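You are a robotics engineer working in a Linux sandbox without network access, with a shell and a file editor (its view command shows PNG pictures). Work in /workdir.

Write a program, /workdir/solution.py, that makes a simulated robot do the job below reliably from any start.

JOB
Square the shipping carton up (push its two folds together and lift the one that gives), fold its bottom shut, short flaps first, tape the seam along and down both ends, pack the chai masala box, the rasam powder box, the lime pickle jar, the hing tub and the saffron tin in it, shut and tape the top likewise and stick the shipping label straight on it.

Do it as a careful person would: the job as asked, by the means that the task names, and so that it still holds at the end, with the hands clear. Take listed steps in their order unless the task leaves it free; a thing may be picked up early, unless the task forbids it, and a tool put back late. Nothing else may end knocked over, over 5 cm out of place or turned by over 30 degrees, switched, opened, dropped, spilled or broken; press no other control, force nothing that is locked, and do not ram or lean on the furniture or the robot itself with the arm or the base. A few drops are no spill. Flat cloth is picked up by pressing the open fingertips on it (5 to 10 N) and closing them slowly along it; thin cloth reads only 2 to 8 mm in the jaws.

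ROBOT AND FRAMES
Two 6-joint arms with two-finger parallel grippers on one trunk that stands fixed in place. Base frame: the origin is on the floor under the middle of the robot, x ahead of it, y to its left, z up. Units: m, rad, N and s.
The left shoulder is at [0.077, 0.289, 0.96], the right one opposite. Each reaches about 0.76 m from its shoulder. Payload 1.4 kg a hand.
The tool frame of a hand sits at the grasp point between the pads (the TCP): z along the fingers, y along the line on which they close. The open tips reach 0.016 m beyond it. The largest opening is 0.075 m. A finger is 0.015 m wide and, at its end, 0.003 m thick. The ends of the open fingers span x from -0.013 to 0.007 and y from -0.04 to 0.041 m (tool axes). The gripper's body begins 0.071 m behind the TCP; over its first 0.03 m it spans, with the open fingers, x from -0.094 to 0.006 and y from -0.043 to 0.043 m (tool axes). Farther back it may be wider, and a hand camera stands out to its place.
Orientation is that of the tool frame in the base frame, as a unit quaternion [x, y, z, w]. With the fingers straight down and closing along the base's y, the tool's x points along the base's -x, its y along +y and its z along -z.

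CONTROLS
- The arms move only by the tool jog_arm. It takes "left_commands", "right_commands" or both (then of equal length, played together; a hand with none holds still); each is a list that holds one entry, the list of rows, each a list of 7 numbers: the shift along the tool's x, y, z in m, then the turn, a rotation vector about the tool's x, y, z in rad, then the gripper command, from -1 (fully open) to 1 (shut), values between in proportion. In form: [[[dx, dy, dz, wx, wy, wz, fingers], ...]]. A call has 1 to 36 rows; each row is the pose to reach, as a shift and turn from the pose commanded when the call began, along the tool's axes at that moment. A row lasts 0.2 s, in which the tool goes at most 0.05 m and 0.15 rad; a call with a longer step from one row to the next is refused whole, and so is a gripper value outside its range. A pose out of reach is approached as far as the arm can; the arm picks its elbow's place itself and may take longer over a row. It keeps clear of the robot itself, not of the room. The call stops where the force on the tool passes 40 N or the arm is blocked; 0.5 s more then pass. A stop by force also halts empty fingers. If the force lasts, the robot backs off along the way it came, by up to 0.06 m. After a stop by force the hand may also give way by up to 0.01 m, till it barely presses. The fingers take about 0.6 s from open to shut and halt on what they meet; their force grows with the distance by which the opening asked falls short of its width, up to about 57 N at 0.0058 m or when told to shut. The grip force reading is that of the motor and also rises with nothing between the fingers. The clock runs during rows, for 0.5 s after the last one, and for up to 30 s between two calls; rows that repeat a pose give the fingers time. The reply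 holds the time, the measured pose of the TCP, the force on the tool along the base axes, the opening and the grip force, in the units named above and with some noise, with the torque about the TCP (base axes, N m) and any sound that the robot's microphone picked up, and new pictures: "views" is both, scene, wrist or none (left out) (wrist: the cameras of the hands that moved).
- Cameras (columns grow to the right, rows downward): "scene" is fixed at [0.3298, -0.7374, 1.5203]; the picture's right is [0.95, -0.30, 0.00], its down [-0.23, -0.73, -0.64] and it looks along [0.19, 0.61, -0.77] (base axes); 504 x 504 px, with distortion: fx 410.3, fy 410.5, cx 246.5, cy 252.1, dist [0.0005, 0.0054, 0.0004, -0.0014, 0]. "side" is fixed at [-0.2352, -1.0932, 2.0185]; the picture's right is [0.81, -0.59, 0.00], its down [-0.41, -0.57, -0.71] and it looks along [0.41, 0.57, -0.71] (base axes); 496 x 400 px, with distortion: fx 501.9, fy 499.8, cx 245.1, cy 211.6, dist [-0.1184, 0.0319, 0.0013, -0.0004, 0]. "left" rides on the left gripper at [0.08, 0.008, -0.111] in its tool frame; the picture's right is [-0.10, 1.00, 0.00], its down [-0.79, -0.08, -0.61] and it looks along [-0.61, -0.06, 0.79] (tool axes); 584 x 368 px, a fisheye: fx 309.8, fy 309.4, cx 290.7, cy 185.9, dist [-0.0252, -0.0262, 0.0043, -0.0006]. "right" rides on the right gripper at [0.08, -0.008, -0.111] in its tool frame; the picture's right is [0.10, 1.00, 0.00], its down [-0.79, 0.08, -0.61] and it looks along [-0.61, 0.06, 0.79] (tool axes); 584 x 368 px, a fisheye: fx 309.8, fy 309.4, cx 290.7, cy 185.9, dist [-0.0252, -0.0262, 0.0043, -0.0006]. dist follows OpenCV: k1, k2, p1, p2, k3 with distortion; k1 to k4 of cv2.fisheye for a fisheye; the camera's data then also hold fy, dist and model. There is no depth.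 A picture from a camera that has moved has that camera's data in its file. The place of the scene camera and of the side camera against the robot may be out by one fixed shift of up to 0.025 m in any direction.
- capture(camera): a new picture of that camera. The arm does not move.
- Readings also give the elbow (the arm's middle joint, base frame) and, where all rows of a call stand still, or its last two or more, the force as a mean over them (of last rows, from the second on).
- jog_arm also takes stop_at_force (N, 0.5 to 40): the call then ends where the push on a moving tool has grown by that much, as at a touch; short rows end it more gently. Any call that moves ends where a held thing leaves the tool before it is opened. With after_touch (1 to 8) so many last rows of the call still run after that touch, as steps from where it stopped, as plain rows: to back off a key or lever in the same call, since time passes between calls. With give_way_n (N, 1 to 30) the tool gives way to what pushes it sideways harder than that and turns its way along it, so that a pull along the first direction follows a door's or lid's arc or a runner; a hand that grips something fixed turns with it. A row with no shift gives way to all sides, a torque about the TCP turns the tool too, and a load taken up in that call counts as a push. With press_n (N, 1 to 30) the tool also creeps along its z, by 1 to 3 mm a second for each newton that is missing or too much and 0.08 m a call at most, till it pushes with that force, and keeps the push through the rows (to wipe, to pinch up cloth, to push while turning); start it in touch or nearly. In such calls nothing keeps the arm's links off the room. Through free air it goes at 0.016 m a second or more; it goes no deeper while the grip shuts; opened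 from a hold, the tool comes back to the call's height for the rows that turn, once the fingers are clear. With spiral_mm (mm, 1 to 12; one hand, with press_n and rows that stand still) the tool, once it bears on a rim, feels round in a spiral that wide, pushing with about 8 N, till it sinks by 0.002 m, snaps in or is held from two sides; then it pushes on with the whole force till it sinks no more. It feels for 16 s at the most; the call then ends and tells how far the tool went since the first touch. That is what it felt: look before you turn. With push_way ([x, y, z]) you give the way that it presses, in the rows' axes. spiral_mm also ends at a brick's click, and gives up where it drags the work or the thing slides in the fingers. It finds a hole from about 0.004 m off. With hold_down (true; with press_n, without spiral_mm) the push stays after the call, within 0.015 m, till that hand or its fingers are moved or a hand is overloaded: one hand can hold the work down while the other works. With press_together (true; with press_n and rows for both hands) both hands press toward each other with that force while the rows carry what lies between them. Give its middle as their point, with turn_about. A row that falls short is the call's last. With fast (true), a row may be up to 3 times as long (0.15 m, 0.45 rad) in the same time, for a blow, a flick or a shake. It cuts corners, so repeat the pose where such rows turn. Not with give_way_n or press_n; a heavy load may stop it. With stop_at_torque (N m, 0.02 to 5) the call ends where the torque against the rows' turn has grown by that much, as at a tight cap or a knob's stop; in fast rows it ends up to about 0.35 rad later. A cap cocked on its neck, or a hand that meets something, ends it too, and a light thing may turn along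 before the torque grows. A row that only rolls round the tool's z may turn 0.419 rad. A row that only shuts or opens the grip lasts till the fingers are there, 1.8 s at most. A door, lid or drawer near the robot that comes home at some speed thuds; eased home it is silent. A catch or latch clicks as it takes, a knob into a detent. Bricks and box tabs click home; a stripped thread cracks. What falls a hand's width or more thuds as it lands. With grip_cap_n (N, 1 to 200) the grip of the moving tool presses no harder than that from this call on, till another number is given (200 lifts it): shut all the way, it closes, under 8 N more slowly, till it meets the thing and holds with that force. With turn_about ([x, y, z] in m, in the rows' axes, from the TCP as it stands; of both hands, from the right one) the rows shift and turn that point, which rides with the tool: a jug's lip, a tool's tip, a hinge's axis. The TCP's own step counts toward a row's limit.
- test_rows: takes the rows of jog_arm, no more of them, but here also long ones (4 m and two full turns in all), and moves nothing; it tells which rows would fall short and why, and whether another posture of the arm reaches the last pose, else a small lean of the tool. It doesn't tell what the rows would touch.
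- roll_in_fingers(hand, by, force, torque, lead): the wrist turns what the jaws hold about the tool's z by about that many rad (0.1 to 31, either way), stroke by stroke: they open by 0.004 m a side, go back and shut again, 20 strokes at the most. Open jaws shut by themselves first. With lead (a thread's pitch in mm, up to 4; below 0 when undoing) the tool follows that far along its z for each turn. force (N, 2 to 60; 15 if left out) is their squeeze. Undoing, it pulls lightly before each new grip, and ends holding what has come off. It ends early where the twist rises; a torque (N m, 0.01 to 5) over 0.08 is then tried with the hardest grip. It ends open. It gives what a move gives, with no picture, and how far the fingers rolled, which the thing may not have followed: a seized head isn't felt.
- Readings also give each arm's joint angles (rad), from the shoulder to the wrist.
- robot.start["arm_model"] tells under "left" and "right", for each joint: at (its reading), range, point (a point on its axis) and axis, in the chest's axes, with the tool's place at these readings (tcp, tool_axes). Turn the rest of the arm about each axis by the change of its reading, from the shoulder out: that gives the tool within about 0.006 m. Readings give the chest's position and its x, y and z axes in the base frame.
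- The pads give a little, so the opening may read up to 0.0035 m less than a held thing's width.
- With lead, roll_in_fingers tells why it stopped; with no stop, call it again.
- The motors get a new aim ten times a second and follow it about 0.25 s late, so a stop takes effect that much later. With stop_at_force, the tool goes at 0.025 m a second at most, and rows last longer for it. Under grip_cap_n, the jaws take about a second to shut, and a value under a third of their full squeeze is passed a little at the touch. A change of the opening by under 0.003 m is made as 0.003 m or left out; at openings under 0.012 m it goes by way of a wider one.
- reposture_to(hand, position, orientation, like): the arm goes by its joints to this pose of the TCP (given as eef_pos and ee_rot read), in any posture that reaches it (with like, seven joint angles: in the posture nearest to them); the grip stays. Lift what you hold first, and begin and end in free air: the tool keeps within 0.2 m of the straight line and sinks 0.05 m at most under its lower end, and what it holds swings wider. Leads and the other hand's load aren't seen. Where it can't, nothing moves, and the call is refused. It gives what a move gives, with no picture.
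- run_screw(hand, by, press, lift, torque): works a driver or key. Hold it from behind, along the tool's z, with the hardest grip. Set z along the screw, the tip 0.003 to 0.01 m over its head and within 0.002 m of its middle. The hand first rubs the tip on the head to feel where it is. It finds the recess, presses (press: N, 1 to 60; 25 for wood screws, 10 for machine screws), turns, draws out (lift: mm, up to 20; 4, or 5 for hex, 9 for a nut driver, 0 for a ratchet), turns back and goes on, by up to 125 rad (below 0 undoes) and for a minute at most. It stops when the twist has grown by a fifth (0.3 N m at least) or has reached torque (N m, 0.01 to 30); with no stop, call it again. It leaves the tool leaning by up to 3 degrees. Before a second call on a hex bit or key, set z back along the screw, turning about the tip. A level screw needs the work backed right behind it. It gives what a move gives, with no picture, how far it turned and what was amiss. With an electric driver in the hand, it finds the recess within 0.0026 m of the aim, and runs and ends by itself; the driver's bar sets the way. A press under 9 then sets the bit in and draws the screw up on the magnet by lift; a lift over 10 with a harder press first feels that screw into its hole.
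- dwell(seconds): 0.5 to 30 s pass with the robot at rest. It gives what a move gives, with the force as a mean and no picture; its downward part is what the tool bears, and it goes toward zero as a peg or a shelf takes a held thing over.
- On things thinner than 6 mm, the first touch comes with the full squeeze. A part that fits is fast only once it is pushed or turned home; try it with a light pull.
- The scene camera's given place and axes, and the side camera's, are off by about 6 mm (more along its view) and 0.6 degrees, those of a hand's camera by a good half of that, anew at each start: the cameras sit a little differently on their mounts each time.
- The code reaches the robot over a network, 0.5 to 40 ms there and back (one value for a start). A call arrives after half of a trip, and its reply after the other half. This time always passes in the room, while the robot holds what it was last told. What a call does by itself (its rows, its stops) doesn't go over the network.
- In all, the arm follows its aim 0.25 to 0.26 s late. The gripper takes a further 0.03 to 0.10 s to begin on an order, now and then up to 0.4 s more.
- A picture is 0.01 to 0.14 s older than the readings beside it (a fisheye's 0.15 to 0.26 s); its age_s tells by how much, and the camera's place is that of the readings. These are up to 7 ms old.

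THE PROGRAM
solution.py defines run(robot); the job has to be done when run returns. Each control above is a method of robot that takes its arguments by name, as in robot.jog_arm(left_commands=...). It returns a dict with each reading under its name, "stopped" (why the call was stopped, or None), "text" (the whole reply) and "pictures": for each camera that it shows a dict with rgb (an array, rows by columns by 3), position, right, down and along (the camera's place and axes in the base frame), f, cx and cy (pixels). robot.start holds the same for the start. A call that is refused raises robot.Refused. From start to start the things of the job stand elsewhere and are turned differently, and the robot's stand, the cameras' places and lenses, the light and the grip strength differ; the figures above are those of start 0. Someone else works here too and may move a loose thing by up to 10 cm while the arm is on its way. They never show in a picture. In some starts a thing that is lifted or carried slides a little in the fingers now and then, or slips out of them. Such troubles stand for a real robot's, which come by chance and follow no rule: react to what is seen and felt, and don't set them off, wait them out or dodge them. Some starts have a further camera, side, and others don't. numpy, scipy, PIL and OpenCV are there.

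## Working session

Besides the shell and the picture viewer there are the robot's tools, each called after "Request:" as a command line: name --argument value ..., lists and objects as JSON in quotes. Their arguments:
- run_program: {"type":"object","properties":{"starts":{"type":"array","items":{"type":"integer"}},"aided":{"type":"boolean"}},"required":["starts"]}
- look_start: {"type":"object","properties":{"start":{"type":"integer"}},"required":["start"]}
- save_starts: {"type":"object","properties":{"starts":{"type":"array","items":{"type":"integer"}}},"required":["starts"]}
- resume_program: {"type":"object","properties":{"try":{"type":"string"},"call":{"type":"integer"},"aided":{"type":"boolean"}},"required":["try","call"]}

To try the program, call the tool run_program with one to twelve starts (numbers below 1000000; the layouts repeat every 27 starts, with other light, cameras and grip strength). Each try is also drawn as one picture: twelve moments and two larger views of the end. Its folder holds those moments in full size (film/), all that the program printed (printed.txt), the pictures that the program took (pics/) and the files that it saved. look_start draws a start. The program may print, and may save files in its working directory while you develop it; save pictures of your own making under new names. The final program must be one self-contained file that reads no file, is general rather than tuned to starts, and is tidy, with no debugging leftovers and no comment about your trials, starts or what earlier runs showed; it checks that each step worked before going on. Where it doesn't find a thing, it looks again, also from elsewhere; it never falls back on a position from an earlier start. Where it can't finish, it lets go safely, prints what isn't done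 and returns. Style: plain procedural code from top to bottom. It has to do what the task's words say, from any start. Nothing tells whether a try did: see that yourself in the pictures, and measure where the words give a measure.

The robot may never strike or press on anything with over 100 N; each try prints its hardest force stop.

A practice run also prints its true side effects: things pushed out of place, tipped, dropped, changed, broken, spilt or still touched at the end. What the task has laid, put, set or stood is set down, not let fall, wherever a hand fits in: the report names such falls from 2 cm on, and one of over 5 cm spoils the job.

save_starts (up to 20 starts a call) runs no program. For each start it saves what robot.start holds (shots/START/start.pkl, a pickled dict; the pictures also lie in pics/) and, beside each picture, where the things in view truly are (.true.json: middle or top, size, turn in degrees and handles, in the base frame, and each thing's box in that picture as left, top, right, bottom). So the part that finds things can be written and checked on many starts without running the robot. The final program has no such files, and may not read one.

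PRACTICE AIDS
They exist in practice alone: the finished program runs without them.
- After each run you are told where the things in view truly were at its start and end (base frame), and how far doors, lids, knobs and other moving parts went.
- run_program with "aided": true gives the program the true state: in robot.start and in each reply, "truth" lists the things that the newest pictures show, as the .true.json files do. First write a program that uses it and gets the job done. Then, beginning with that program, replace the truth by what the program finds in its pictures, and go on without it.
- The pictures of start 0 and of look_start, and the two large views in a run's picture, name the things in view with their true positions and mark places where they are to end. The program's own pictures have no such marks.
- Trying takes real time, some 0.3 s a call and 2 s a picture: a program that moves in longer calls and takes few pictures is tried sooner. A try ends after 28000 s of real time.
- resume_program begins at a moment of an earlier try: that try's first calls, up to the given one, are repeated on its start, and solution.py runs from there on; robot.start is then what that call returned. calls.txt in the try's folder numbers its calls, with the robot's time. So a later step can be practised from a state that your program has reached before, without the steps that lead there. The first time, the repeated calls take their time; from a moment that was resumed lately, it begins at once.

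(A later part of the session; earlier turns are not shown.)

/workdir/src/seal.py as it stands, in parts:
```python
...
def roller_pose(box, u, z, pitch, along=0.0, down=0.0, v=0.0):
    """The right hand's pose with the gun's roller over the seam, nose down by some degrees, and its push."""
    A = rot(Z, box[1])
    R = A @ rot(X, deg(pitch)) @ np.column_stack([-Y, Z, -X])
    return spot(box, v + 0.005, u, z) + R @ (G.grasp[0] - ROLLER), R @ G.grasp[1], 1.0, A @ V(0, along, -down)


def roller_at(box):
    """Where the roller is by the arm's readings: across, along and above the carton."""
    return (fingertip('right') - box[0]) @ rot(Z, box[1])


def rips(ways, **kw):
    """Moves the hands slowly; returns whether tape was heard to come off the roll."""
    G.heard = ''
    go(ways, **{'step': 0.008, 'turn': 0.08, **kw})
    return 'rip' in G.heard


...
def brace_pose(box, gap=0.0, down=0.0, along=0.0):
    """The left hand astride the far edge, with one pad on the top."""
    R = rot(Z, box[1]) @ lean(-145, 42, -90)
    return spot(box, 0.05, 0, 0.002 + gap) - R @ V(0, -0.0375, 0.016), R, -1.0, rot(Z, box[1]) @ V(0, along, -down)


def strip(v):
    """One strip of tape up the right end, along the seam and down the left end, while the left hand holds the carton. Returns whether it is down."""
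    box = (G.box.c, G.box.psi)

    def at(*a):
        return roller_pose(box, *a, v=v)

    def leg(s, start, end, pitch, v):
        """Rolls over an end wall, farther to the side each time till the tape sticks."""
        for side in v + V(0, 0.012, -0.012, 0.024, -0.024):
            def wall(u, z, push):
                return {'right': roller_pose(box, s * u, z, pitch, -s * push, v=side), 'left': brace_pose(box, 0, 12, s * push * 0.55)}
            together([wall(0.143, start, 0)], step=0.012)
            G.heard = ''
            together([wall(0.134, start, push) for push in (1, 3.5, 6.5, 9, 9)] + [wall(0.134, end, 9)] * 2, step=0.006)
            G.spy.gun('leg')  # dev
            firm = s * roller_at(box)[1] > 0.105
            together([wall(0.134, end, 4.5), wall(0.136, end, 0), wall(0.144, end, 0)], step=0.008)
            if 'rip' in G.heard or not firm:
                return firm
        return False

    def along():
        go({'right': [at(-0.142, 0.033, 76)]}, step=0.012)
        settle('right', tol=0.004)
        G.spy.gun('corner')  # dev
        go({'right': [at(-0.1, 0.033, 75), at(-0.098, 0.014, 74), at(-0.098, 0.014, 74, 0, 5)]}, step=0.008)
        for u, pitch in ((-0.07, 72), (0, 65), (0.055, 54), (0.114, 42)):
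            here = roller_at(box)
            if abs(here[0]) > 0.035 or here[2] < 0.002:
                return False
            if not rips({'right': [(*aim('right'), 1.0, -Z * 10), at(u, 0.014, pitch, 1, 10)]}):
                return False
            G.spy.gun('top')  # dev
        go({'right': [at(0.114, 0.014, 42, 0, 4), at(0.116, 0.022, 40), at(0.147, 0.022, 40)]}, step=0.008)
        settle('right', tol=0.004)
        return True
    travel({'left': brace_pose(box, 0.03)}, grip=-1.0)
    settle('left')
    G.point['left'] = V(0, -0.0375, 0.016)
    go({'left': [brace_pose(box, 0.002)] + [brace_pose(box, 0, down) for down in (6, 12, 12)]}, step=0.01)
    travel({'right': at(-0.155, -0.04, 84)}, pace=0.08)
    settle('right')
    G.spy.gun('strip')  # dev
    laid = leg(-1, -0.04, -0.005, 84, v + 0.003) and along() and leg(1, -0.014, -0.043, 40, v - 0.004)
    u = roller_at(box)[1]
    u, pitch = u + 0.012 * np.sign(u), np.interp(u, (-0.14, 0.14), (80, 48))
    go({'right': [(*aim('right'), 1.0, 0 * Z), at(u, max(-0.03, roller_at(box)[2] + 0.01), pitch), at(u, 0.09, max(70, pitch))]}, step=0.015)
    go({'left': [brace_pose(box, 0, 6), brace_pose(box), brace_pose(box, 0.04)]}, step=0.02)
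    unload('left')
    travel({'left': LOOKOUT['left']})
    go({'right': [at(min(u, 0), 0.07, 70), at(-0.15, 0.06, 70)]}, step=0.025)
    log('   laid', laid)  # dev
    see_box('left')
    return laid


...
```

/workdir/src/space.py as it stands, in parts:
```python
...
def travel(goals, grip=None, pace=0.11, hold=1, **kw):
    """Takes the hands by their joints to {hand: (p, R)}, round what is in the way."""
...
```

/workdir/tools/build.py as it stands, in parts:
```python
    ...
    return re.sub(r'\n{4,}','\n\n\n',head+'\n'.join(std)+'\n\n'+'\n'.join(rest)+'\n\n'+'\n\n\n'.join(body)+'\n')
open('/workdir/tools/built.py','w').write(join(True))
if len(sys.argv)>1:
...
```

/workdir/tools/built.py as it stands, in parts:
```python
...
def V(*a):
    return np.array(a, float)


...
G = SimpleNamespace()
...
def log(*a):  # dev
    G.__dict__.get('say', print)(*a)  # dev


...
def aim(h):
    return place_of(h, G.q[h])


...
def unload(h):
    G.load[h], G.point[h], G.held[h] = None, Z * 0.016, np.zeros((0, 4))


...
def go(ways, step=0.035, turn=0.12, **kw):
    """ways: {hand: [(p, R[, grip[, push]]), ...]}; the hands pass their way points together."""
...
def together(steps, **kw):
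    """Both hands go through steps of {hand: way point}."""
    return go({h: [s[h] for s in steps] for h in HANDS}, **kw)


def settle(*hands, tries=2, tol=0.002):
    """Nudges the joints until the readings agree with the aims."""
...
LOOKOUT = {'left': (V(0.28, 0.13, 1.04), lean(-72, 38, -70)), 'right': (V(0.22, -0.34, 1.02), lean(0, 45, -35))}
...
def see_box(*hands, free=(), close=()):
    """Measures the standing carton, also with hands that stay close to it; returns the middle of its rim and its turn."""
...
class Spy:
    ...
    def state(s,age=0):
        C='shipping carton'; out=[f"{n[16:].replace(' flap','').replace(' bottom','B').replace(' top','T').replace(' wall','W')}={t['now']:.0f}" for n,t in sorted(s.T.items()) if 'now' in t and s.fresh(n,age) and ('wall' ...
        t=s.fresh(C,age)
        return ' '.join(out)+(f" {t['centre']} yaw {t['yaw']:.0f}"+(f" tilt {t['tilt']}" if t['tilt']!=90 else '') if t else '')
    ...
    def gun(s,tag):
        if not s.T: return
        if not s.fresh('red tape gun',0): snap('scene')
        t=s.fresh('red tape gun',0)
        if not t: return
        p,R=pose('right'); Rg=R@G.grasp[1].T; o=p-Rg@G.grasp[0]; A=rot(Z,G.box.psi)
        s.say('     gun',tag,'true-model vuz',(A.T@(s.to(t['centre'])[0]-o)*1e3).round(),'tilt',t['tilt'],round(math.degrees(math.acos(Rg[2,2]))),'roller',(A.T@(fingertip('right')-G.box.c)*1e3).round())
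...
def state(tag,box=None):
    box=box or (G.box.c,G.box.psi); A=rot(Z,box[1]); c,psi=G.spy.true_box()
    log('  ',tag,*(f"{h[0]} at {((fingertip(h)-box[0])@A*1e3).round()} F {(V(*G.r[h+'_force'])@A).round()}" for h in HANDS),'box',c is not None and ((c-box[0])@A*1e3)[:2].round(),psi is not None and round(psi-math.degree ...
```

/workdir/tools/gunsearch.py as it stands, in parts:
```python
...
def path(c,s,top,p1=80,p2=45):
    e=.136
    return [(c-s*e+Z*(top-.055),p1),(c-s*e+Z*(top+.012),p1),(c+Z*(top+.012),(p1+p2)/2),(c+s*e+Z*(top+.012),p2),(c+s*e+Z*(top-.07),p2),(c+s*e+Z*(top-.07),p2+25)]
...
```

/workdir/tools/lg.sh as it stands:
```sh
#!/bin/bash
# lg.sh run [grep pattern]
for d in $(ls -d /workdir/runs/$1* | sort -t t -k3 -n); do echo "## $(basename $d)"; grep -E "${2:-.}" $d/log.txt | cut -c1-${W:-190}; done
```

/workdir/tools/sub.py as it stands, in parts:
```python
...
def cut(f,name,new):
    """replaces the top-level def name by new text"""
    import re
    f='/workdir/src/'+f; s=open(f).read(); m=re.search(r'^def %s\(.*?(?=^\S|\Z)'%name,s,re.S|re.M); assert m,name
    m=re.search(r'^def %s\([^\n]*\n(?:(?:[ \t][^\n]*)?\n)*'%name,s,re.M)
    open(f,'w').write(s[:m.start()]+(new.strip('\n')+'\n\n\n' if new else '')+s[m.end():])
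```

View /workdir/v/a.png

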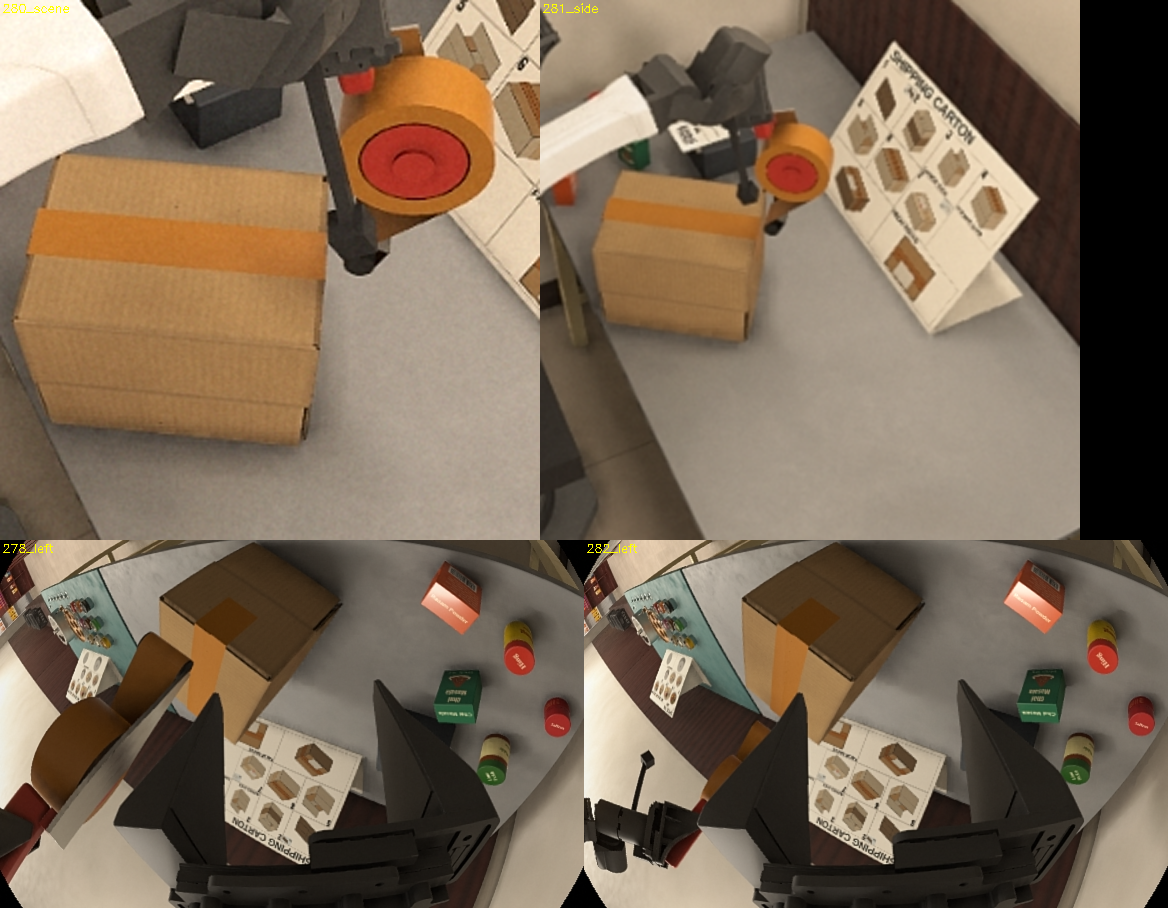

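```bash
cd /workdir
cat tools/sub.py; python3 - <<'E'
import sys; sys.path.insert(0,'/workdir/tools')
from sub import *
cut('seal.py','strip','''def strip(v):
    """One strip of tape up the right end, along the seam and down the left end, while the left hand holds the carton. Returns whether it is down."""
    box = (G.box.c, G.box.psi)

    def at(*a):
        return roller_pose(box, *a, v=v)

    def leg(s, start, end, pitch, v):
        """Rolls over an end wall, farther to the side each time till the tape sticks."""
        for side in v + V(0, 0.012, -0.012, 0.024, -0.024):
            def wall(u, z, push):
                return {'right': roller_pose(box, s * u, z, pitch, -s * push, v=side), 'left': brace_pose(box, 0, 18, s * push * 0.35)}
            together([wall(0.143, start, 0)], step=0.012)
            G.heard = ''
            together([wall(0.134, start, push) for push in (1, 3.5, 6, 8, 8)] + [wall(0.134, end, 8)] * 2, step=0.006)
            G.spy.gun('leg')  # dev
            firm = s * roller_at(box)[1] > 0.105
            together([wall(0.134, end, 4), wall(0.136, end, 0), wall(0.144, end, 0)], step=0.008)
            if 'rip' in G.heard or not firm:
                return firm
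        return False

    def along():
        go({'right': [at(-0.142, 0.033, 76)]}, step=0.012)
        settle('right', tol=0.004)
        go({'right': [at(-0.098, 0.033, 75), at(-0.094, 0.014, 74), at(-0.094, 0.014, 74, 0, 5), at(-0.094, 0.014, 74, 0, 9)]}, step=0.008)
        for stretch in (((-0.07, 72), (0, 65)), ((0.055, 54), (0.116, 42))):
            G.spy.gun('top')  # dev
            if roller_at(box)[2] < 0.002 or not rips({'right': [at(u, 0.014, pitch, 1, 9) for u, pitch in stretch]}):
                return False
        go({'right': [at(0.116, 0.014, 42, 0, 4), at(0.118, 0.022, 40), at(0.147, 0.022, 40)]}, step=0.008)
        settle('right', tol=0.004)
        return True
    travel({'left': brace_pose(box, 0.03)}, grip=-1.0)
    settle('left')
    G.point['left'] = V(0, -0.0375, 0.016)
    go({'left': [brace_pose(box, 0.002)] + [brace_pose(box, 0, down) for down in (6, 12, 18, 18)]}, step=0.01)
    travel({'right': at(-0.155, -0.04, 84)}, pace=0.08)
    settle('right')
    G.spy.gun('strip')  # dev
    laid = leg(-1, -0.04, -0.005, 84, v + 0.003) and along() and leg(1, -0.014, -0.043, 40, v - 0.004)
    u = roller_at(box)[1]
    u, pitch = u + 0.012 * np.sign(u), np.interp(u, (-0.14, 0.14), (80, 48))
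    go({'right': [(*aim('right'), 1.0, 0 * Z), at(u, max(-0.03, roller_at(box)[2] + 0.01), pitch), at(u, 0.09, max(70, pitch))]}, step=0.015)
    go({'left': [brace_pose(box, 0, 12), brace_pose(box, 0, 6), brace_pose(box), brace_pose(box, 0.04)]}, step=0.02)
    unload('left')
    travel({'left': LOOKOUT['left']})
    go({'right': [at(min(u, 0), 0.07, 70), at(-0.15, 0.06, 70)]}, step=0.025)
    log('   laid', laid)  # dev
    see_box('left')
    return laid
''')
E
cat src/pack.py src/scene.py src/space.py
```

```text
def sub(f,a,b,n=1):
    f=f if f[0]=='/' else '/workdir/src/'+f
    s=open(f).read(); assert s.count(a)>=1,(f,a); open(f,'w').write(s.replace(a,b,n))
def cut(f,name,new):
    """replaces the top-level def name by new text"""
    import re
    f='/workdir/src/'+f; s=open(f).read(); m=re.search(r'^def %s\(.*?(?=^\S|\Z)'%name,s,re.S|re.M); assert m,name
    m=re.search(r'^def %s\([^\n]*\n(?:(?:[ \t][^\n]*)?\n)*'%name,s,re.M)
    open(f,'w').write(s[:m.start()]+(new.strip('\n')+'\n\n\n' if new else '')+s[m.end():])
from seal import *

# Places in the carton, in the order they are filled: across, along it by the hand's tilt, and the goods that go there.
FAR_END, NEAR_END = {45: -0.086, 41: -0.086, 49: -0.086}, {18: 0.066, 13: 0.074, 8: 0.078, 24: 0.056, 30: 0.043}
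SLOTS = [(0.032, FAR_END, ('saffron tin', 'hing tub')), (-0.03, FAR_END, ('saffron tin', 'hing tub')), (0.0, {30: -0.033, 26: -0.03, 34: -0.036}, ('lime pickle jar',)),
         (0.03, NEAR_END, ('chai masala box', 'rasam powder box')), (-0.03, NEAR_END, ('chai masala box', 'rasam powder box'))]


def way_in(name, v, u, turn, tilt):
    """The left hand's way down into the open carton with one of the goods, as steep as its reach allows."""
    box = (G.box.c, G.box.psi)
    p = spot(box, v, u, TABLE + 0.012 + GOODS[name][2] - 0.012 - box[0][2])
    middle = rot(Z, box[1]) @ V(-0.6 * v, np.clip(u, -0.07, 0.07) - u, 0)

    def steep(p):
        return p, lean(turn, next((t for t in range(tilt, 76, 2) if solve('left', p, lean(turn, t))[1] > 0.2), 76))
    return [steep(p + middle + Z * 0.2), steep(p + middle + Z * 0.11), (p + middle * 0.7 + Z * 0.05, lean(turn, tilt)), (p, lean(turn, tilt))]


def pack_one(name, v, tilts):
    """Puts one of the goods at a place in the carton; returns whether it could be taken for that."""
    def ease(turn, tilt, width):
        return merit('left', way_in(name, v, tilts[tilt], turn, tilt)[1:], (), ('table', name), width + 0.012)

    def choose(x):
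        ways = {}
        for grasp in grasps(name, x, tilts, True):
            ways.setdefault(grasp[2], grasp)
        turns = math.degrees(G.box.psi) - 90 + V(0, 5, -5, 10, -10, 15, -15, 20)
        best = max(((min(ease(turn, g[2], g[3]), g[0] + 0.005), turn, g) for g in ways.values() for turn in turns), key=lambda e: e[0], default=None)
        if best: log('   slot', name, round(best[0], 3), round(best[1]), np.round(best[2], 3))  # dev
        G.turn_in = best and best[1]
        return best and best[2]
    for _ in range(3):
        if not pick(name, choose):
            return False
        way = way_in(name, v, tilts[G.carried[2]], G.turn_in, G.carried[2])
        if put(way, way[-2::-1]):
            return True
        find(name)
    raise Trouble(f'the {name} keeps slipping')


def pack():
    """Packs the goods, the far end of the carton first."""
    left, G.needed = list(GOODS), np.zeros((0, 4))
    for v, tilts, kinds in SLOTS:
        names, moved = [name for name in kinds if name in left], []
        while not (done := next((name for name in names if pack_one(name, v, tilts)), None)):
            others = sorted(set(left) - set(names), key=lambda name: np.linalg.norm((G.at[name] - G.at[names[0]])[:2]))
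            moved.append(next((name for name in names + others if name not in moved and park(name, tilts if name in names else ())), None))
            if moved[-1] is None:
                raise Trouble(f'the {names[0]} cannot be reached')
        left.remove(done)
        see_box()
    for name in GOODS:
        del G.blocks[name]


def laying_pose(way, u, z, tilt=72, grip=1.0):
    """The left hand's pose with the label's free end over the far long flap; way is (turn against the label, tilt, roll) of its pinch."""
    return tip(spot((G.box.c, G.box.psi), 0.042, u, z), lean(math.degrees(G.box.psi) - 90 + way[0], tilt, way[2]), grip)


def take_label():
    """Pinches the label's free end and draws it off the feeder; returns the way it is held."""
    for _ in range(4):
        x = G.at['label']

        def at(way, back, up, grip=1.0):
            return tip(placed(x, V(-0.037 - back, 0, 0.075 + up)), lean(math.degrees(x[2]) + way[0], *way[1:]), grip)

        def ease(way):
            poses = [at(way, 0, 0), at(way, 0.05, 0), at(way, 0.09, 0.09), laying_pose(way, 0.02, 0.085, 76), laying_pose(way, 0.14, 0.04)]
            return merit('left', poses, ('feeder', 'label'), (), 0.024) - 3e-4 * abs(way[0])
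        way = max(((twist, tilt, roll) for twist in (0, -10, 10, -20, 20, -30) for tilt in (78, 70) for roll in (90, -90)), key=ease)
        travel({'left': at(way, 0.05, 0.004)}, grip=0.35)
        settle('left')
        seen = find_label([snap(n) for n in ('left', *G.watchers)], (x[0] - 0.02, x[0] + 0.02, x[1] - 0.02, x[1] + 0.02))
        if seen is not None and np.linalg.norm((seen - x)[:2]) < 0.02:
            go({'left': [at(way, 0, 0, 0.35)]}, step=0.008)
            settle('left')
            fingers('left', 1.0)
            log('   pinch label', way, G.r['left_width'], G.r['left_grasp_force'])  # dev
            if pinched('left'):
                go({'left': [at(way, 0.02, 0.012)]}, step=0.005)
                go({'left': [at(way, 0.06, 0.04), at(way, 0.09, 0.09)]}, step=0.01)
                del G.blocks['label']
                return way
            go({'left': [at(way, 0, 0, 0.35), at(way, 0.05, 0.004, 0.35)]}, step=0.012)
        find('label')
    raise Trouble('the label could not be taken')


def stick_label():
    """Lays the label lengthwise on the far long flap and dabs it down."""
    box = see_box(*HANDS)
    find('label')
    way = take_label()

    def at(*a, **kw):
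        return laying_pose(way, *a, **kw)

    def dab(u, z, down=0.0, v=0.042):
        return (*tip(spot(box, v, u, z), rot(Z, box[1]) @ lean(-10, 25, -80)), 1.0, -Z * down)
    G.held['left'] = np.array([(0, 0.05 * np.sign(way[2]), 0.09, 0.04)])
    travel({'left': at(0.05, 0.1, 76)})
    unload('left')
    go({'left': [at(0.02, 0.085, 76)]}, step=0.015)
    settle('left')
    go({'left': [at(0.02, 0.055, 76), at(0.028, 0.04, 76), at(0.035, 0.022, 74), at(0.037, 0.01)]}, step=0.008)
    travel({'right': dab(-0.04, 0.05)}, grip=1.0)
    settle('right')
    go({'right': [dab(-0.04, 0.002), dab(-0.04, 0.002, 8), dab(-0.04, 0.002, 8)]}, step=0.008)
    go({'left': [at(0.037, 0.012, grip=0.75)] * 3 + [at(0.055, 0.014, grip=0.75), at(0.08, 0.018, grip=0.75)]}, step=0.005)
    go({'left': [at(0.14, 0.04, grip=0.75)]}, step=0.015)
    go({'right': [dab(-0.04, 0.002, 3), dab(-0.04, 0.02)]})
    travel({'left': LOOKOUT['left']}, grip=-1.0)
    for u in (-0.015, 0.015, 0.042):
        go({'right': [dab(u, 0.02), dab(u, 0.002), dab(u, 0.002, 7), dab(u, 0.002, 7), dab(u, 0.002, 2), dab(u, 0.02)]}, step=0.012)
    go({'right': [dab(0.042, 0.06)]})
from carton import *

# Poses (place, heading, tilt, roll) from which the hands look over the table, and shifts of them for a second and third look.
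OVERVIEW = {'left': [(0.43, 0.1, 0.97, -60, 10, -100), (0.27, 0.11, 0.97, -50, 20, -50), (0.48, 0.25, 0.95, -50, 10, 10)],
            'right': [(0.48, -0.53, 1.0, -50, 40, -100), (0.22, -0.64, 0.97, -20, 20, -10), (0.46, -0.27, 1.04, -40, 30, 10)]}
ELSEWHERE = (V(0, 0, 0), V(0.04, -0.03, 0.01), V(0.02, 0.04, -0.02))


def note(name, x):
    """Records where a thing stands on the table, also as an obstacle."""
    G.at[name] = x
    if name in GOODS:
        a, b, high, is_round, _ = GOODS[name]
        G.blocks[name] = block(placed(x, Z * high / 2), x[2], (a - 0.004 * is_round, b - 0.004 * is_round, high))
    elif name == 'gun':
        G.blocks['gun'] = block(placed(x, V(0.07, 0, 0.029)), x[2], (0.17, 0.125, 0.058))
        G.blocks['handle'] = block(placed(x, V(-0.085, -0.019, 0.023)), x[2], (0.14, 0.022, 0.046))
    elif name == 'label':
        G.blocks['feeder'] = block(placed(x, V(0.026, 0, 0.0375)), x[2], (0.12, 0.118, 0.075))
        G.blocks['label'] = block(placed(x, Z * 0.073), x[2], (0.114, 0.076, 0.004))
    elif name == 'leaflet':
        A = rot(Z, x[2]) @ rot(Y, -math.atan2(0.265, 0.193))
        G.blocks['leaflet'] = (placed(x, V(0, 0, 0)) + A @ V(0.164, 0, -0.03), A, V(0.164, 0.22, 0.035))


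def overview(hands, attempt):
    cams = []
    for i in range(3):
        travel({h: (V(*OVERVIEW[h][i][:3]) + ELSEWHERE[attempt], lean(*OVERVIEW[h][i][3:])) for h in hands}, grip=-1.0, hold=2)
        cams += [snap(h) for h in hands]
    return cams + [snap(name) for name in G.watchers]


def spot_thing(cams, name):
    return find_gun(cams) if name == 'gun' else find_label(cams) if name == 'label' else find_good(cams, name)


def find(name, first=0):
    """Looks the table over for a thing, and again from elsewhere."""
    for attempt in range(first, len(ELSEWHERE)):
        x = spot_thing(overview(['right' if name == 'gun' else 'left'], attempt), name)
        if x is not None:
            note(name, x)
            return x
    raise Trouble(f'the {name} is not to be seen')


def furnish(front, left, right):
    G.table = (front, left, right)
    G.blocks['wall'] = block((0.5, left + 0.11, 1), 0, (2, 0.1, 2))
    G.blocks['table'] = block(((front + 1) / 2, (left + right) / 2, TABLE - 0.04), 0, (1 - front, left - right, 0.08))


def survey():
    """Finds the table's edges and everything on it."""
    G.blocks.update(wall=block((0.5, 0.46, 1), 0, (2, 0.1, 2)), stand=block((0, 0, 0.68), 0, (0.32, 0.9, 0.41)), mast=block((-0.02, 0, 1.2), 0, (0.1, 0.1, 0.7)))
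    cams = overview(HANDS, 0)
    furnish(find_edge(cams, 0, 0.22, 0.40, (-0.72, 0.32)), find_edge(cams, 1, 0.52, 0.3, (0.36, 0.8)), find_edge(cams, 1, -0.95, -0.65, (0.36, 0.8)))
    note('leaflet', find_leaflet(cams))
    for name in ('gun', *GOODS, 'label'):
        x = spot_thing(cams, name)
        note(name, find(name, 1) if x is None else x)
        G.spy.thing(name)  # dev
from motion import *

TABLE = 0.74
# Balls (x, y, z, radius in the tool's frame) that make up a finger, and the rest of the hand.
FINGER = np.array([(.003, .001, .012, .004), (-.009, .001, .012, .004), (.002, .003, -.008, .005), (-.018, .003, -.008, .005),
                   (0, .007, -.032, .008), (-.017, .007, -.032, .008), (-.034, .007, -.032, .008),
                   (-.004, .011, -.058, .011), (-.028, .011, -.058, .011), (-.052, .011, -.058, .011), (-.08, .011, -.07, .012)])
PALM = np.array([(x, y, -.09, .02) for x in (-.014, -.044, -.074) for y in (-.026, 0, .026)] +
                [(-.044, 0, -.125, .034), (-.044, 0, -.166, .04), (.02, 0, -.14, .01), (.052, 0, -.128, .01), (.085, 0, -.116, .019)])


def balls(h, q, width=None):
    """Centres and radii of balls that cover an arm and what it holds; the first 22 are the fingers."""
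    width = 0.0375 * (1 - G.grip[h]) if width is None else width
    p, R, J, at = fk(h, q, True)
    finger = FINGER + V(0, width / 2, 0, 0)
    hand = np.vstack([finger, finger * V(1, -1, 1, 1), PALM, G.held[h]])
    up = J[3:, 4] * (1 if h == 'left' else -1)
    arm = [(*(at[4] + up * .05), .035), (*at[3], .042), (*at[2], .052)]
    arm += [(*(at[2] + (at[3] - at[2]) * t), .042) for t in (.2, .4, .6, .8)]
    arm = np.array(arm)
    P = np.vstack([p + hand[:, :3] @ R.T, arm[:, :3]])
    return root(h) + (P - root(h)) @ turned(G.arm[h][13:16]).T + G.arm[h][10:13], np.r_[hand[:, 3], arm[:, 3]]


def whole(h, q, width=None):
    """The same with the upper arm and the arm's foot, as the other arm meets it."""
    P, r = balls(h, q, width)
    at = fk(h, q, True)[3]
    more = [at[1] + (at[2] - at[1]) * t for t in (0, .25, .5, .75)] + [root(h) - Z * .05]
    return np.vstack([P, more]), np.r_[r, [.055] * 5]


def block(centre, yaw, size):
    return np.asarray(centre, float), rot(Z, yaw), np.asarray(size, float) / 2


def gaps(P, r, blocks):
    """Each ball's distance from the nearest block."""
    best = np.full(len(P), 1.0)
    for c, A, half in blocks:
        d = np.abs((P - c) @ A) - half
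        best = np.minimum(best, np.linalg.norm(np.maximum(d, 0), axis=1) + np.minimum(d.max(1), 0))
    return best - r


def other(h):
    return HANDS[1 - HANDS.index(h)]


def room(h, q, skip=(), width=None, mate=None):
    """An arm's distance from the things that are known, and from the other arm's balls."""
    P, r = balls(h, q, width)
    gap = gaps(P, r, [b for name, b in G.blocks.items() if name not in skip]).min()
    if mate is not None:
        gap = min(gap, (np.linalg.norm(P[:, None] - mate[0], axis=2) - r[:, None] - mate[1]).min())
    return gap


def merit(h, poses, touch=(), skip=(), width=None):
    """Above zero if some poses are all in reach and clear, up to 0.025 with ease. The fingers may touch some things; others are skipped."""
    solved = [solve(h, *e[:2]) for e in poses]
    ease = min(0.025, (min(m for q, m in solved) - 0.06) * 0.08)
    for q, _ in solved if ease > 0 else ():
        P, r = balls(h, q, width)
        gap = gaps(P, r, [b for name, b in G.blocks.items() if name not in skip and name not in touch])
        ease = min(ease, gap.min(), gaps(P[22:], r[22:], [G.blocks[name] for name in touch if name in G.blocks]).min())
    return ease


def strides(way, pace):
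    out = []
    for a, b in zip(way, way[1:]):
        n = 1 + int(np.abs(b - a).max() / pace)
        out += [a + (b - a) * i / n for i in range(1, n + 1)]
    return out


def route(h, goal, width, mate):
    """Joint way points to a goal that keep clear of everything; the roomiest that was found."""
    start = G.q[h]
    ends = [(q, room(h, q, (), width, mate)) for q in (start, goal)]

    def lack(way, worst):
        most = 0.0
        steps = strides(way, 0.07)
        for q in steps[1::3] + steps[::3] + steps[2::3]:
            need = min(0.03, *(gap - 0.003 + 0.04 * np.abs(q - e).max() for e, gap in ends))
            most = max(most, need - room(h, q, (), width, mate))
            if most >= worst:
                break
        return most

    best = (lack([start, goal], 9), [start, goal])
    rng = np.random.default_rng(0)
    for i in range(250):
        if best[0] <= 0:
            break
        spread, vias = 0.03 + i * 0.001, []
        for t in ((0.5,), (0.0, 1.0), (0.2, 0.8))[i % 3]:
            p, R = place_of(h, start + (goal - start) * t)
            d = rng.normal(0, spread, 3) * V(0.6, 0.6, 0.7)
            p = p + V(d[0], d[1], abs(d[2]) + spread / 2) - R[:, 2] * spread * rng.random()
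            vias += [q for q, m in (solve(h, p, between((p, R), (p, lean(heading(h, p), 45)), k)[1]) for k in (0, 0.15, 0.3, 0.6)) if m > 0.3][:1]
        way = [start, *vias, goal]
        best = min(best, (lack(way, best[0]), way), key=lambda e: e[0])
    if best[0] > 0: log('   !! route', h, round(best[0], 3), [round(e[1], 3) for e in ends])  # dev
    return best[1]


def travel(goals, grip=None, pace=0.11, hold=1, **kw):
    """Takes the hands by their joints to {hand: (p, R)}, round what is in the way."""
    end = {h: reach(h, *g[:2]) for h, g in goals.items()}
    grips = {h: G.grip[h] if grip is None else grip for h in end}
    width = {h: 0.0375 * (1 - min(grips[h], G.grip[h])) for h in end}
    if len(end) == 2:
        ways = {h: strides(route(h, end[h], width[h], None), pace) for h in end}
        n = max(map(len, ways.values()))
        ways = {h: [w[min(i, len(w) - 1)] for i in range(n + hold)] for h, w in ways.items()}
        apart = [room('left', a, G.blocks, width['left'], whole('right', b, width['right'])) for a, b in zip(ways['left'], ways['right'])]
        if min(apart) > min(0.04, apart[0] - 0.005, apart[-1] - 0.005):
            return drive({h: [(q, grips[h]) for q in ways[h]] for h in end}, 0, **kw)
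    for h in sorted(end, key=lambda h: -room(h, end[h], G.blocks, width[h], whole(other(h), G.q[other(h)]))):
        way = strides(route(h, end[h], width[h], whole(other(h), G.q[other(h)])), pace)
        if not drive({h: [(q, grips[h]) for q in way + way[-1:] * hold]}, 0, **kw):
            return False
    return True
```

```bash
cd /workdir; python3 tools/build.py "last=10,watch=(5,7,8),src='084_start5',first=4"
```

```text
(no output)
```

Request:
resume_program --try "084_start5" --call 169 --aided true

```text
start 5: the program ran to its end; ended at 995 s after 394 calls; force stops 0; side effects: none; picture: runs/093_start5/film.png
truly, at the start (base frame, m): shipping carton middle [0.478, -0.105, 0.742], turned -90.0 degrees; chai masala box middle [0.479, 0.19, 0.777], turned -68.0 degrees; shipping carton inside top [0.433, -0.105, 0.828], turned -90.0 degrees; rasam powder box middle [0.333, 0.112, 0.777], turned 81.0 degrees; lime pickle jar middle [0.588, 0.282, 0.775], turned -138.0 degrees; hing tub middle [0.658, 0.027, 0.771], turned -71.0 degrees; saffron tin middle [0.469, 0.352, 0.758], turned 96.0 degrees; shipping label middle [0.603, 0.14, 0.815], turned -90.0 degrees; shipping carton left bottom flap middle [0.388, -0.07, 0.749], turned to 0.0 degrees (shut 90.0, open 0.0); shipping carton front bottom flap middle [0.384, -0.105, 0.742], turned to 0.0 degrees (shut 90.0, open 0.0); shipping carton left wall middle [0.478, -0.07, 0.749], turned to 2.0 degrees (shut 90.0, open 0.0); shipping carton back bottom flap middle [0.384, -0.275, 0.752], turned to 0.0 degrees (shut 90.0, open 0.0); shipping carton right bottom flap middle [0.388, -0.31, 0.745], turned to -0.0 degrees (shut 90.0, open 0.0); shipping carton back wall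 middle [0.478, -0.275, 0.752], turned to 178.0 degrees (shut 90.0, open 0.0); label feeder middle [0.629, 0.14, 0.777], turned -90.0 degrees; shipping carton left top flap middle [0.568, -0.07, 0.749], turned to 0.0 degrees (shut 90.0, open 0.0)
truly, at the end (base frame, m): shipping carton middle [0.479, -0.104, 0.792], turned -47.0 degrees; shipping label middle [0.446, -0.129, 0.845], turned -136.0 degrees; shipping carton back top flap middle [0.383, -0.193, 0.843], turned to 90.0 degrees (shut 90.0, open 0.0); shipping carton back wall middle [0.352, -0.222, 0.792], turned to 89.8 degrees (shut 90.0, open 0.0); shipping carton left top flap middle [0.361, -0.106, 0.839], turned to 89.9 degrees (shut 90.0, open 0.0); shipping carton left wall middle [0.332, -0.074, 0.792], turned to 90.2 degrees (shut 90.0, open 0.0); shipping carton right top flap middle [0.47, -0.22, 0.839], turned to 89.9 degrees (shut 90.0, open 0.0); shipping carton front top flap middle [0.448, -0.133, 0.843], turned to 90.2 degrees (shut 90.0, open 0.0); shipping carton back bottom flap middle [0.383, -0.193, 0.742], turned to 90.0 degrees (shut 90.0, open 0.0); shipping carton right wall middle [0.499, -0.252, 0.792], turned to 90.2 degrees (shut 90.0, open 0.0); shipping carton left bottom flap middle [0.361, -0.106, 0.745], turned to 89.7 degrees (shut 90.0, open 0.0); red tape gun middle [0.481, -0.522, 0.769], turned 10.0 degrees; label feeder middle [0.629, 0.14, 0.777], turned -90.0 degrees
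truly, parts that move: shipping carton left bottom flap turns from 90 (shut) to 0 (open) degrees: 0 at the start, 0 to 90 on the way, 89.7 at the end; shipping carton front bottom flap turns from 90 (shut) to 0 (open) degrees: 0 at the start, 0 to 90.3 on the way, 90 at the end; shipping carton left wall turns from 90 (shut) to 0 (open) degrees: 2 at the start, 2 to 90.3 on the way, 90.2 at the end; shipping carton back bottom flap turns from 90 (shut) to 0 (open) degrees: 0 at the start, 0 to 90.3 on the way, 90 at the end; shipping carton right bottom flap turns from 90 (shut) to 0 (open) degrees: -0 at the start, -0 to 90 on the way, 89.7 at the end; shipping carton back wall turns from 90 (shut) to 0 (open) degrees: 178 at the start, 89.7 to 178 on the way, 89.8 at the end; shipping carton left top flap turns from 90 (shut) to 0 (open) degrees: 0 at the start, 0 to 100.4 on the way, 89.9 at the end; shipping carton front top flap turns from 90 (shut) to 0 (open) degrees: -0.2 at the start, -0.5 to 90.3 on the way, 90.2 at the end
```

```bash
cd /workdir; tools/lg.sh 093 | grep -v "! eased" | cut -c1-170 | tail -150
```

```text
[185 338s]      gun tack true-model vuz [-1.  1. -7.] tilt 90 90 roller [  1. -99.  48.]
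[186 341s]    >> heard: rip, rip
[186 341s]      gun tack pressed true-model vuz [ 0.  1. -4.] tilt 91 91 roller [  8. -78.  18.]
[187 343s]    >> heard: rip, rip
[188 347s]    >> heard: snap
[193 353s]    box [ 0.444 -0.133] 1 far=96 near=87 1.00/0.98 err [-2.  2.] -1 | 
[196 362s]    short of [1. 1. 2.] [ 3.  1. -2.]
[201 368s]    box [ 0.446 -0.143] 55 0.99/0.98 err [ 2. -3.] 0 | 
[208 379s]      gun strip true-model vuz [-1.  2. -7.] tilt 90 90 roller [   7. -154.  -40.]
[210 384s]    >> heard: rip
[210 384s]      gun leg true-model vuz [-2. -4. -4.] tilt 88 89 roller [   5. -122.  -16.]
[214 390s]    >> heard: rip
[214 390s]      gun top true-model vuz [ 0.  1. -3.] tilt 90 90 roller [   7. -103.   17.]
[215 394s]    >> heard: rip, rip, rip
[215 394s]      gun top true-model vuz [-0. -1. -3.] tilt 90 90 roller [ 10. -10.  16.]
[216 400s]    >> heard: rip, rip, rip
[221 408s]    >> heard: rip, rip
[221 408s]      gun leg true-model vuz [ 2.  4. -9.] tilt 89 89 roller [  3. 130. -42.]
[223 413s]    >> heard: snap
[226 421s]    laid True
[229 421s]    box [ 0.448 -0.145] 56 1.00/0.98 err [ 2. -1.] 1 | 
[232 432s]    short of [-1.  1.  2.] [ 5. -1. -2.]
[237 436s]    box [ 0.44  -0.135] -1 1.00/0.97 err [-2.  3.] 0 | 
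[244 450s]      err gun [-8. -2.] -6 tilt 0
[244 450s] == ckpt 5 call 244 14:30:54 cpu 2
[244 450s] == 5 turning it over
[245 458s]      ~  [0.355, -0.139, 0.876] yaw -91
[250 460s]    box [ 0.443 -0.136] -1 0.99/0.97 err [1. 2.] 0 | 
[253 470s]      ~  [0.355, -0.135, 0.876] yaw -91
[254 477s]      ~  [0.519, -0.154, 0.918] yaw -95 tilt 122
[255 481s]      ~ leftT=4 [0.534, -0.13, 0.842] yaw -84 tilt 107
[256 483s]      ~  [0.51, -0.127, 0.792] yaw -77
[261 490s]    box [ 0.425 -0.145] 13 1.00/0.93 err [-1. -1.] 0 | 
[261 490s] == ckpt 6 call 261 14:31:53 cpu 4
[261 490s] == 6 packing
[261 490s]    slot saffron tin 0.002 -57 [ 0.017  0.    49.     0.046]
[267 497s]    found saffron tin [0.4659 0.3528 0.    ] 0.92 0.43
[267 497s]      err saffron tin [-2. -2.]  tilt 0
[272 504s]    gripped saffron tin 0.0448 0.046
[279 519s]    put saffron tin 0.0448 [-2. -1. -0.]
[283 523s]    box [ 0.429 -0.145] 13 1.00/0.84 err [ 3. -0.] 0 | 
[283 523s]    slot hing tub 0.005 -92 [  0.024 -45.     49.      0.04 ]
[289 531s]    found hing tub [0.3784 0.2573 0.    ] 1 0.68
[289 531s]      err hing tub [4. 4.]  tilt 0
[294 538s]    gripped hing tub 0.0392 0.04
[301 553s]    put hing tub 0.0392 [ 2. -5.  1.]
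[305 558s]    box [ 0.43  -0.153] 14 0.98/0.84 err [ 3. -2.] 1 | 
[305 558s]    slot lime pickle jar -0.009 -56 [ 0.025  0.    34.     0.052]
[311 565s]    found lime pickle jar [0.5808 0.283  0.    ] 0.97 0.77
[311 565s]      err lime pickle jar [-6. -2.]  tilt 0
[316 572s]    gripped lime pickle jar 0.0513 0.052
[323 587s]    put lime pickle jar 0.051 [ 6. -3.  4.]
[327 591s]    box [ 0.428 -0.149] 13 1.00/0.86 err [ 3. -2.] 0 | 
[327 591s]    slot chai masala box 0.007 -77 [  0.024 290.232  18.      0.034]
[333 597s]    found chai masala box [0.4802 0.1956 1.9654] 0.96 0.67
[333 597s]      err chai masala box [2. 3.] 0 tilt 0
[338 604s]    gripped chai masala box 0.0332 0.034
[345 617s]    put chai masala box 0.0332 [ 5. -4.  7.]
[349 621s]    box [ 0.43  -0.148] 13 1.00/0.91 err [ 3. -0.] 0 | 
[349 621s]    slot rasam powder box 0.007 -77 [   0.023 -116.98    18.       0.034]
[355 627s]    found rasam powder box [0.3365 0.1608 1.0752] 1 0.89
[355 627s]      err rasam powder box [ 5. -1.] -2 tilt 0
[360 634s]    gripped rasam powder box 0.0332 0.034
[367 648s]    put rasam powder box 0.0332 [-1. -0.  4.]
[371 652s]    box [ 0.43  -0.148] 13 1.00/0.93 err [ 3. -1.] 0 | 
[371 652s] == ckpt 7 call 371 14:35:53 cpu 10
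[371 652s] == 7 folding its top shut
[372 656s]      ~  [0.511, -0.131, 0.792] yaw -77
[376 656s]    box [ 0.428 -0.147] 13 1.00/0.96 err [1. 0.] 0 | 
[378 664s]      ~ leftT=100 rightT=95 [0.511, -0.131, 0.792] yaw -77
[378 664s]    short [ 6. -1. -2.] [ 6. -2.  5.]
[379 668s]      ~ leftT=100 rightT=49 [0.511, -0.131, 0.792] yaw -77
[382 673s]      ~ leftT=100 rightT=98 [0.511, -0.131, 0.792] yaw -77
[382 673s]    bar [ 4. -2. -3.]
[383 675s]      ~ leftT=96 rightT=100 [0.511, -0.131, 0.792] yaw -77
[383 675s]    bridge [ 4. -3. -7.]
[387 678s]    box [ 0.428 -0.147] 12 0.99/0.95 err [1. 0.] -1 | leftT=96 rightT=100
[388 681s]      ~ leftT=97 rightT=100 [0.511, -0.131, 0.792] yaw -77
[389 685s]      ~ leftT=97 rightT=101 [0.511, -0.131, 0.792] yaw -77
[389 685s]    pinch far 0.0027 59 [  1.  -0. -10.]
[390 688s]    >> the right forearm leant on something, up to 27 N
[390 688s]      ~ backT=-4 frontT=33 leftT=99 rightT=102 [0.52, -0.114, 0.793] yaw -71
[390 688s]    far 40 [ 8.  9. -6.]
[391 690s]    >> the right forearm leant on something, up to 26 N
[391 690s]      ~ frontT=43 leftT=86 rightT=87 [0.524, -0.114, 0.792] yaw -71
[392 693s]      ~ frontT=63 leftT=88 rightT=88 [0.52, -0.114, 0.792] yaw -72
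[395 693s]    box [ 0.435 -0.139] 17 0.99/0.94 err [-2. -1.] -1 | frontT=63 leftT=88 rightT=88
[399 698s]      ~ frontT=64 leftT=88 rightT=88 [0.52, -0.113, 0.792] yaw -72
[400 700s]      ~ frontT=66 leftT=88 rightT=88 [0.519, -0.113, 0.792] yaw -72
[401 702s]      ~  [0.519, -0.113, 0.792] yaw -72
[401 702s]    far shut [-1. -0. -5.]
[406 708s]    box [ 0.437 -0.138] 17 1.00/0.93 err [-0. -1.] -1 | 
[408 717s]      ~  [0.52, -0.113, 0.792] yaw -72
[408 717s]    pinch near 0.0027 59 [ 0. -0. -7.]
[409 722s]      ~ backT=39 [0.521, -0.113, 0.792] yaw -72
[410 724s]      ~ backT=27 [0.521, -0.113, 0.792] yaw -72
[412 732s]      ~ backT=84 [0.521, -0.113, 0.792] yaw -72
[412 732s]    held [-13. -10.  -1.]
[413 734s]      ~  [0.521, -0.113, 0.792] yaw -72
[417 739s]    box [ 0.438 -0.138] 18 1.00/0.98 err [0. 0.] 0 | 
[417 739s] == ckpt 8 call 417 14:38:09 cpu 13
[417 739s] == 8 taping the top
[424 751s]    gun at hover [0.005 0.003 0.102] 0.9948 0.8291
[424 751s]      err gun [-3.  1.] 0 tilt 0
[428 756s]    gripped gun 0.0219 58.8
[433 768s]      gun tack true-model vuz [-2.  1. -7.] tilt 90 90 roller [   1. -100.   52.]
[434 771s]    >> heard: rip
[434 771s]      gun tack pressed true-model vuz [-1. -0. -3.] tilt 90 90 roller [  4. -80.  17.]
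[435 773s]    >> heard: rip, rip
[436 777s]    >> heard: snap
[441 782s]    box [ 0.437 -0.135] 18 far=97 near=96 0.99/0.99 err [-1.  3.] 0 | 
[442 786s]      ~ 
[443 788s]    >> heard: rip
[444 790s]    short of [ 4. -5.  1.] [10.  1. -1.]
[445 792s]    short of [ 1. -2.  1.] [ 4. -0. -1.]
[450 797s]    box [ 0.418 -0.162] 43 1.00/0.98 err [ 1. -1.] -1 | 
[451 802s]      ~  [0.48, -0.104, 0.792] yaw -47
[453 806s]    short of [ 1. -2.  2.] [ 9.  4. -2.]
[454 807s]    short of [-1. -3.  1.] [ 4. -0. -1.]
[459 812s]    box [ 0.417 -0.161] 43 1.00/0.97 err [-0. -1.] 0 | 
[462 821s]    short of [-1. -5.  2.] [ 9.  3. -2.]
[463 822s]    short of [-1. -4.  1.] [ 3. -2. -1.]
[468 828s]    box [ 0.417 -0.162] 42 1.00/0.97 err [ 0. -1.] -1 | 
[474 838s]      gun strip true-model vuz [-2.  0. -7.] tilt 89 90 roller [   5. -157.  -40.]
[476 842s]    >> heard: snap, rip
[476 842s]      gun leg true-model vuz [-2. -4. -6.] tilt 88 89 roller [   2. -125.  -16.]
[480 849s]    >> heard: rip
[480 849s]      gun top true-model vuz [-1. -0. -4.] tilt 90 90 roller [   9. -103.   17.]
[481 853s]    >> heard: rip, rip, rip
[481 853s]      gun top true-model vuz [-1. -2. -5.] tilt 90 90 roller [14. -9. 16.]
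[482 859s]    >> heard: rip, rip, rip
[487 867s]    >> heard: rip, rip, snap, rip | stopped in row 12 (left hand): the arm was blocked (hand on something outside); the commanded pose is [7.1, -3.8, 2.5] [-0.5
[487 867s]      gun leg true-model vuz [ -2.  -0. -11.] tilt 89 89 roller [  6. 140. -48.]
[489 873s]    >> heard: snap
[492 881s]    laid True
[495 881s]    box [ 0.417 -0.162] 43 1.00/0.98 err [ 0. -1.] 0 | 
[503 896s]      err gun [-5. -3.] -6 tilt 0
[503 896s] == ckpt 9 call 503 14:44:30 cpu 15
[503 896s] == 9 sticking the label on
[509 906s]    box [ 0.416 -0.161] 43 1.00/0.97 err [-1.  0.] -1 | 
[517 916s]    found label [ 0.6047  0.14   -0.0127] 0.8 0.66
[522 923s]    found label [ 0.5947  0.1417 -0.0032] 0.78 0.61
[525 927s]    pinch label (0, 70, 90) 0.0003 58.8
[544 970s] == ckpt 10 call 544 14:46:31 cpu 17
[544 970s] == 10 putting the tape gun back
[550 975s]    gun at hover [0.004 0.005 0.1  ] 0.9861 0.7495
[550 975s]      err gun [-1.  2.] 0 tilt 0
[554 980s]    gripped gun 0.0219 58.7
[562 991s]      err gun [ 6. -2.] -1 tilt 0
[563 995s] == ckpt 11 call 563 14:47:02 cpu 17
```

View /workdir/runs/093_start5/film.png

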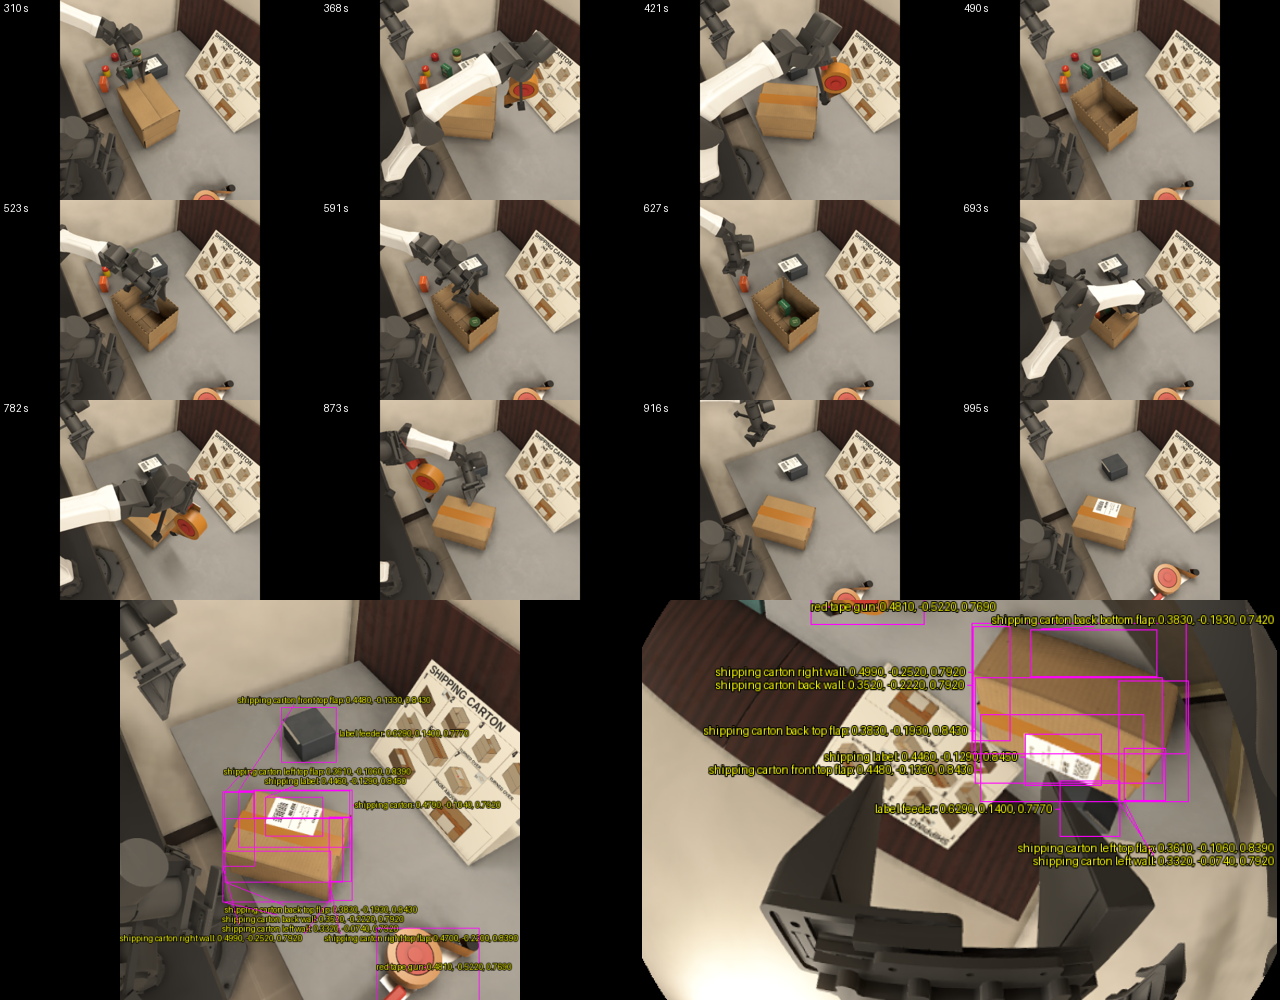

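```bash
cd /workdir; ls runs/093_start5/ runs/093_start5/film; ls runs/093_start5/pics | wc -l; tail -5 runs/093_start5/calls.txt; awk '{print $2,$3,$4}' runs/093_start5/calls.txt | head -3
```

```text
runs/093_start5/:
calls.txt
ck_10.pkl
ck_11.pkl
ck_5.pkl
ck_6.pkl
ck_7.pkl
ck_8.pkl
ck_9.pkl
d_box_193.pkl
d_box_201.pkl
d_box_229.pkl
d_box_237.pkl
d_box_250.pkl
d_box_261.pkl
d_box_283.pkl
d_box_305.pkl
d_box_327.pkl
d_box_349.pkl
d_box_371.pkl
d_box_376.pkl
d_box_387.pkl
d_box_395.pkl
d_box_406.pkl
d_box_417.pkl
d_box_441.pkl
d_box_450.pkl
d_box_459.pkl
d_box_468.pkl
d_box_495.pkl
d_box_509.pkl
film
film.png
log.txt
pics
printed.txt
solution.py

runs/093_start5/film:
00_310s.png
01_368s.png
02_421s.png
03_490s.png
04_523s.png
05_591s.png
06_627s.png
07_693s.png
08_782s.png
09_873s.png
10_916s.png
11_995s.png
198
559 987.5 s jog_arm
560 988.4 s jog_arm
561 989.5 s jog_arm
562 990.6 s jog_arm
563 994.8 s jog_arm
0.1 s capture
3.1 s jog_arm
6.7 s jog_arm
```

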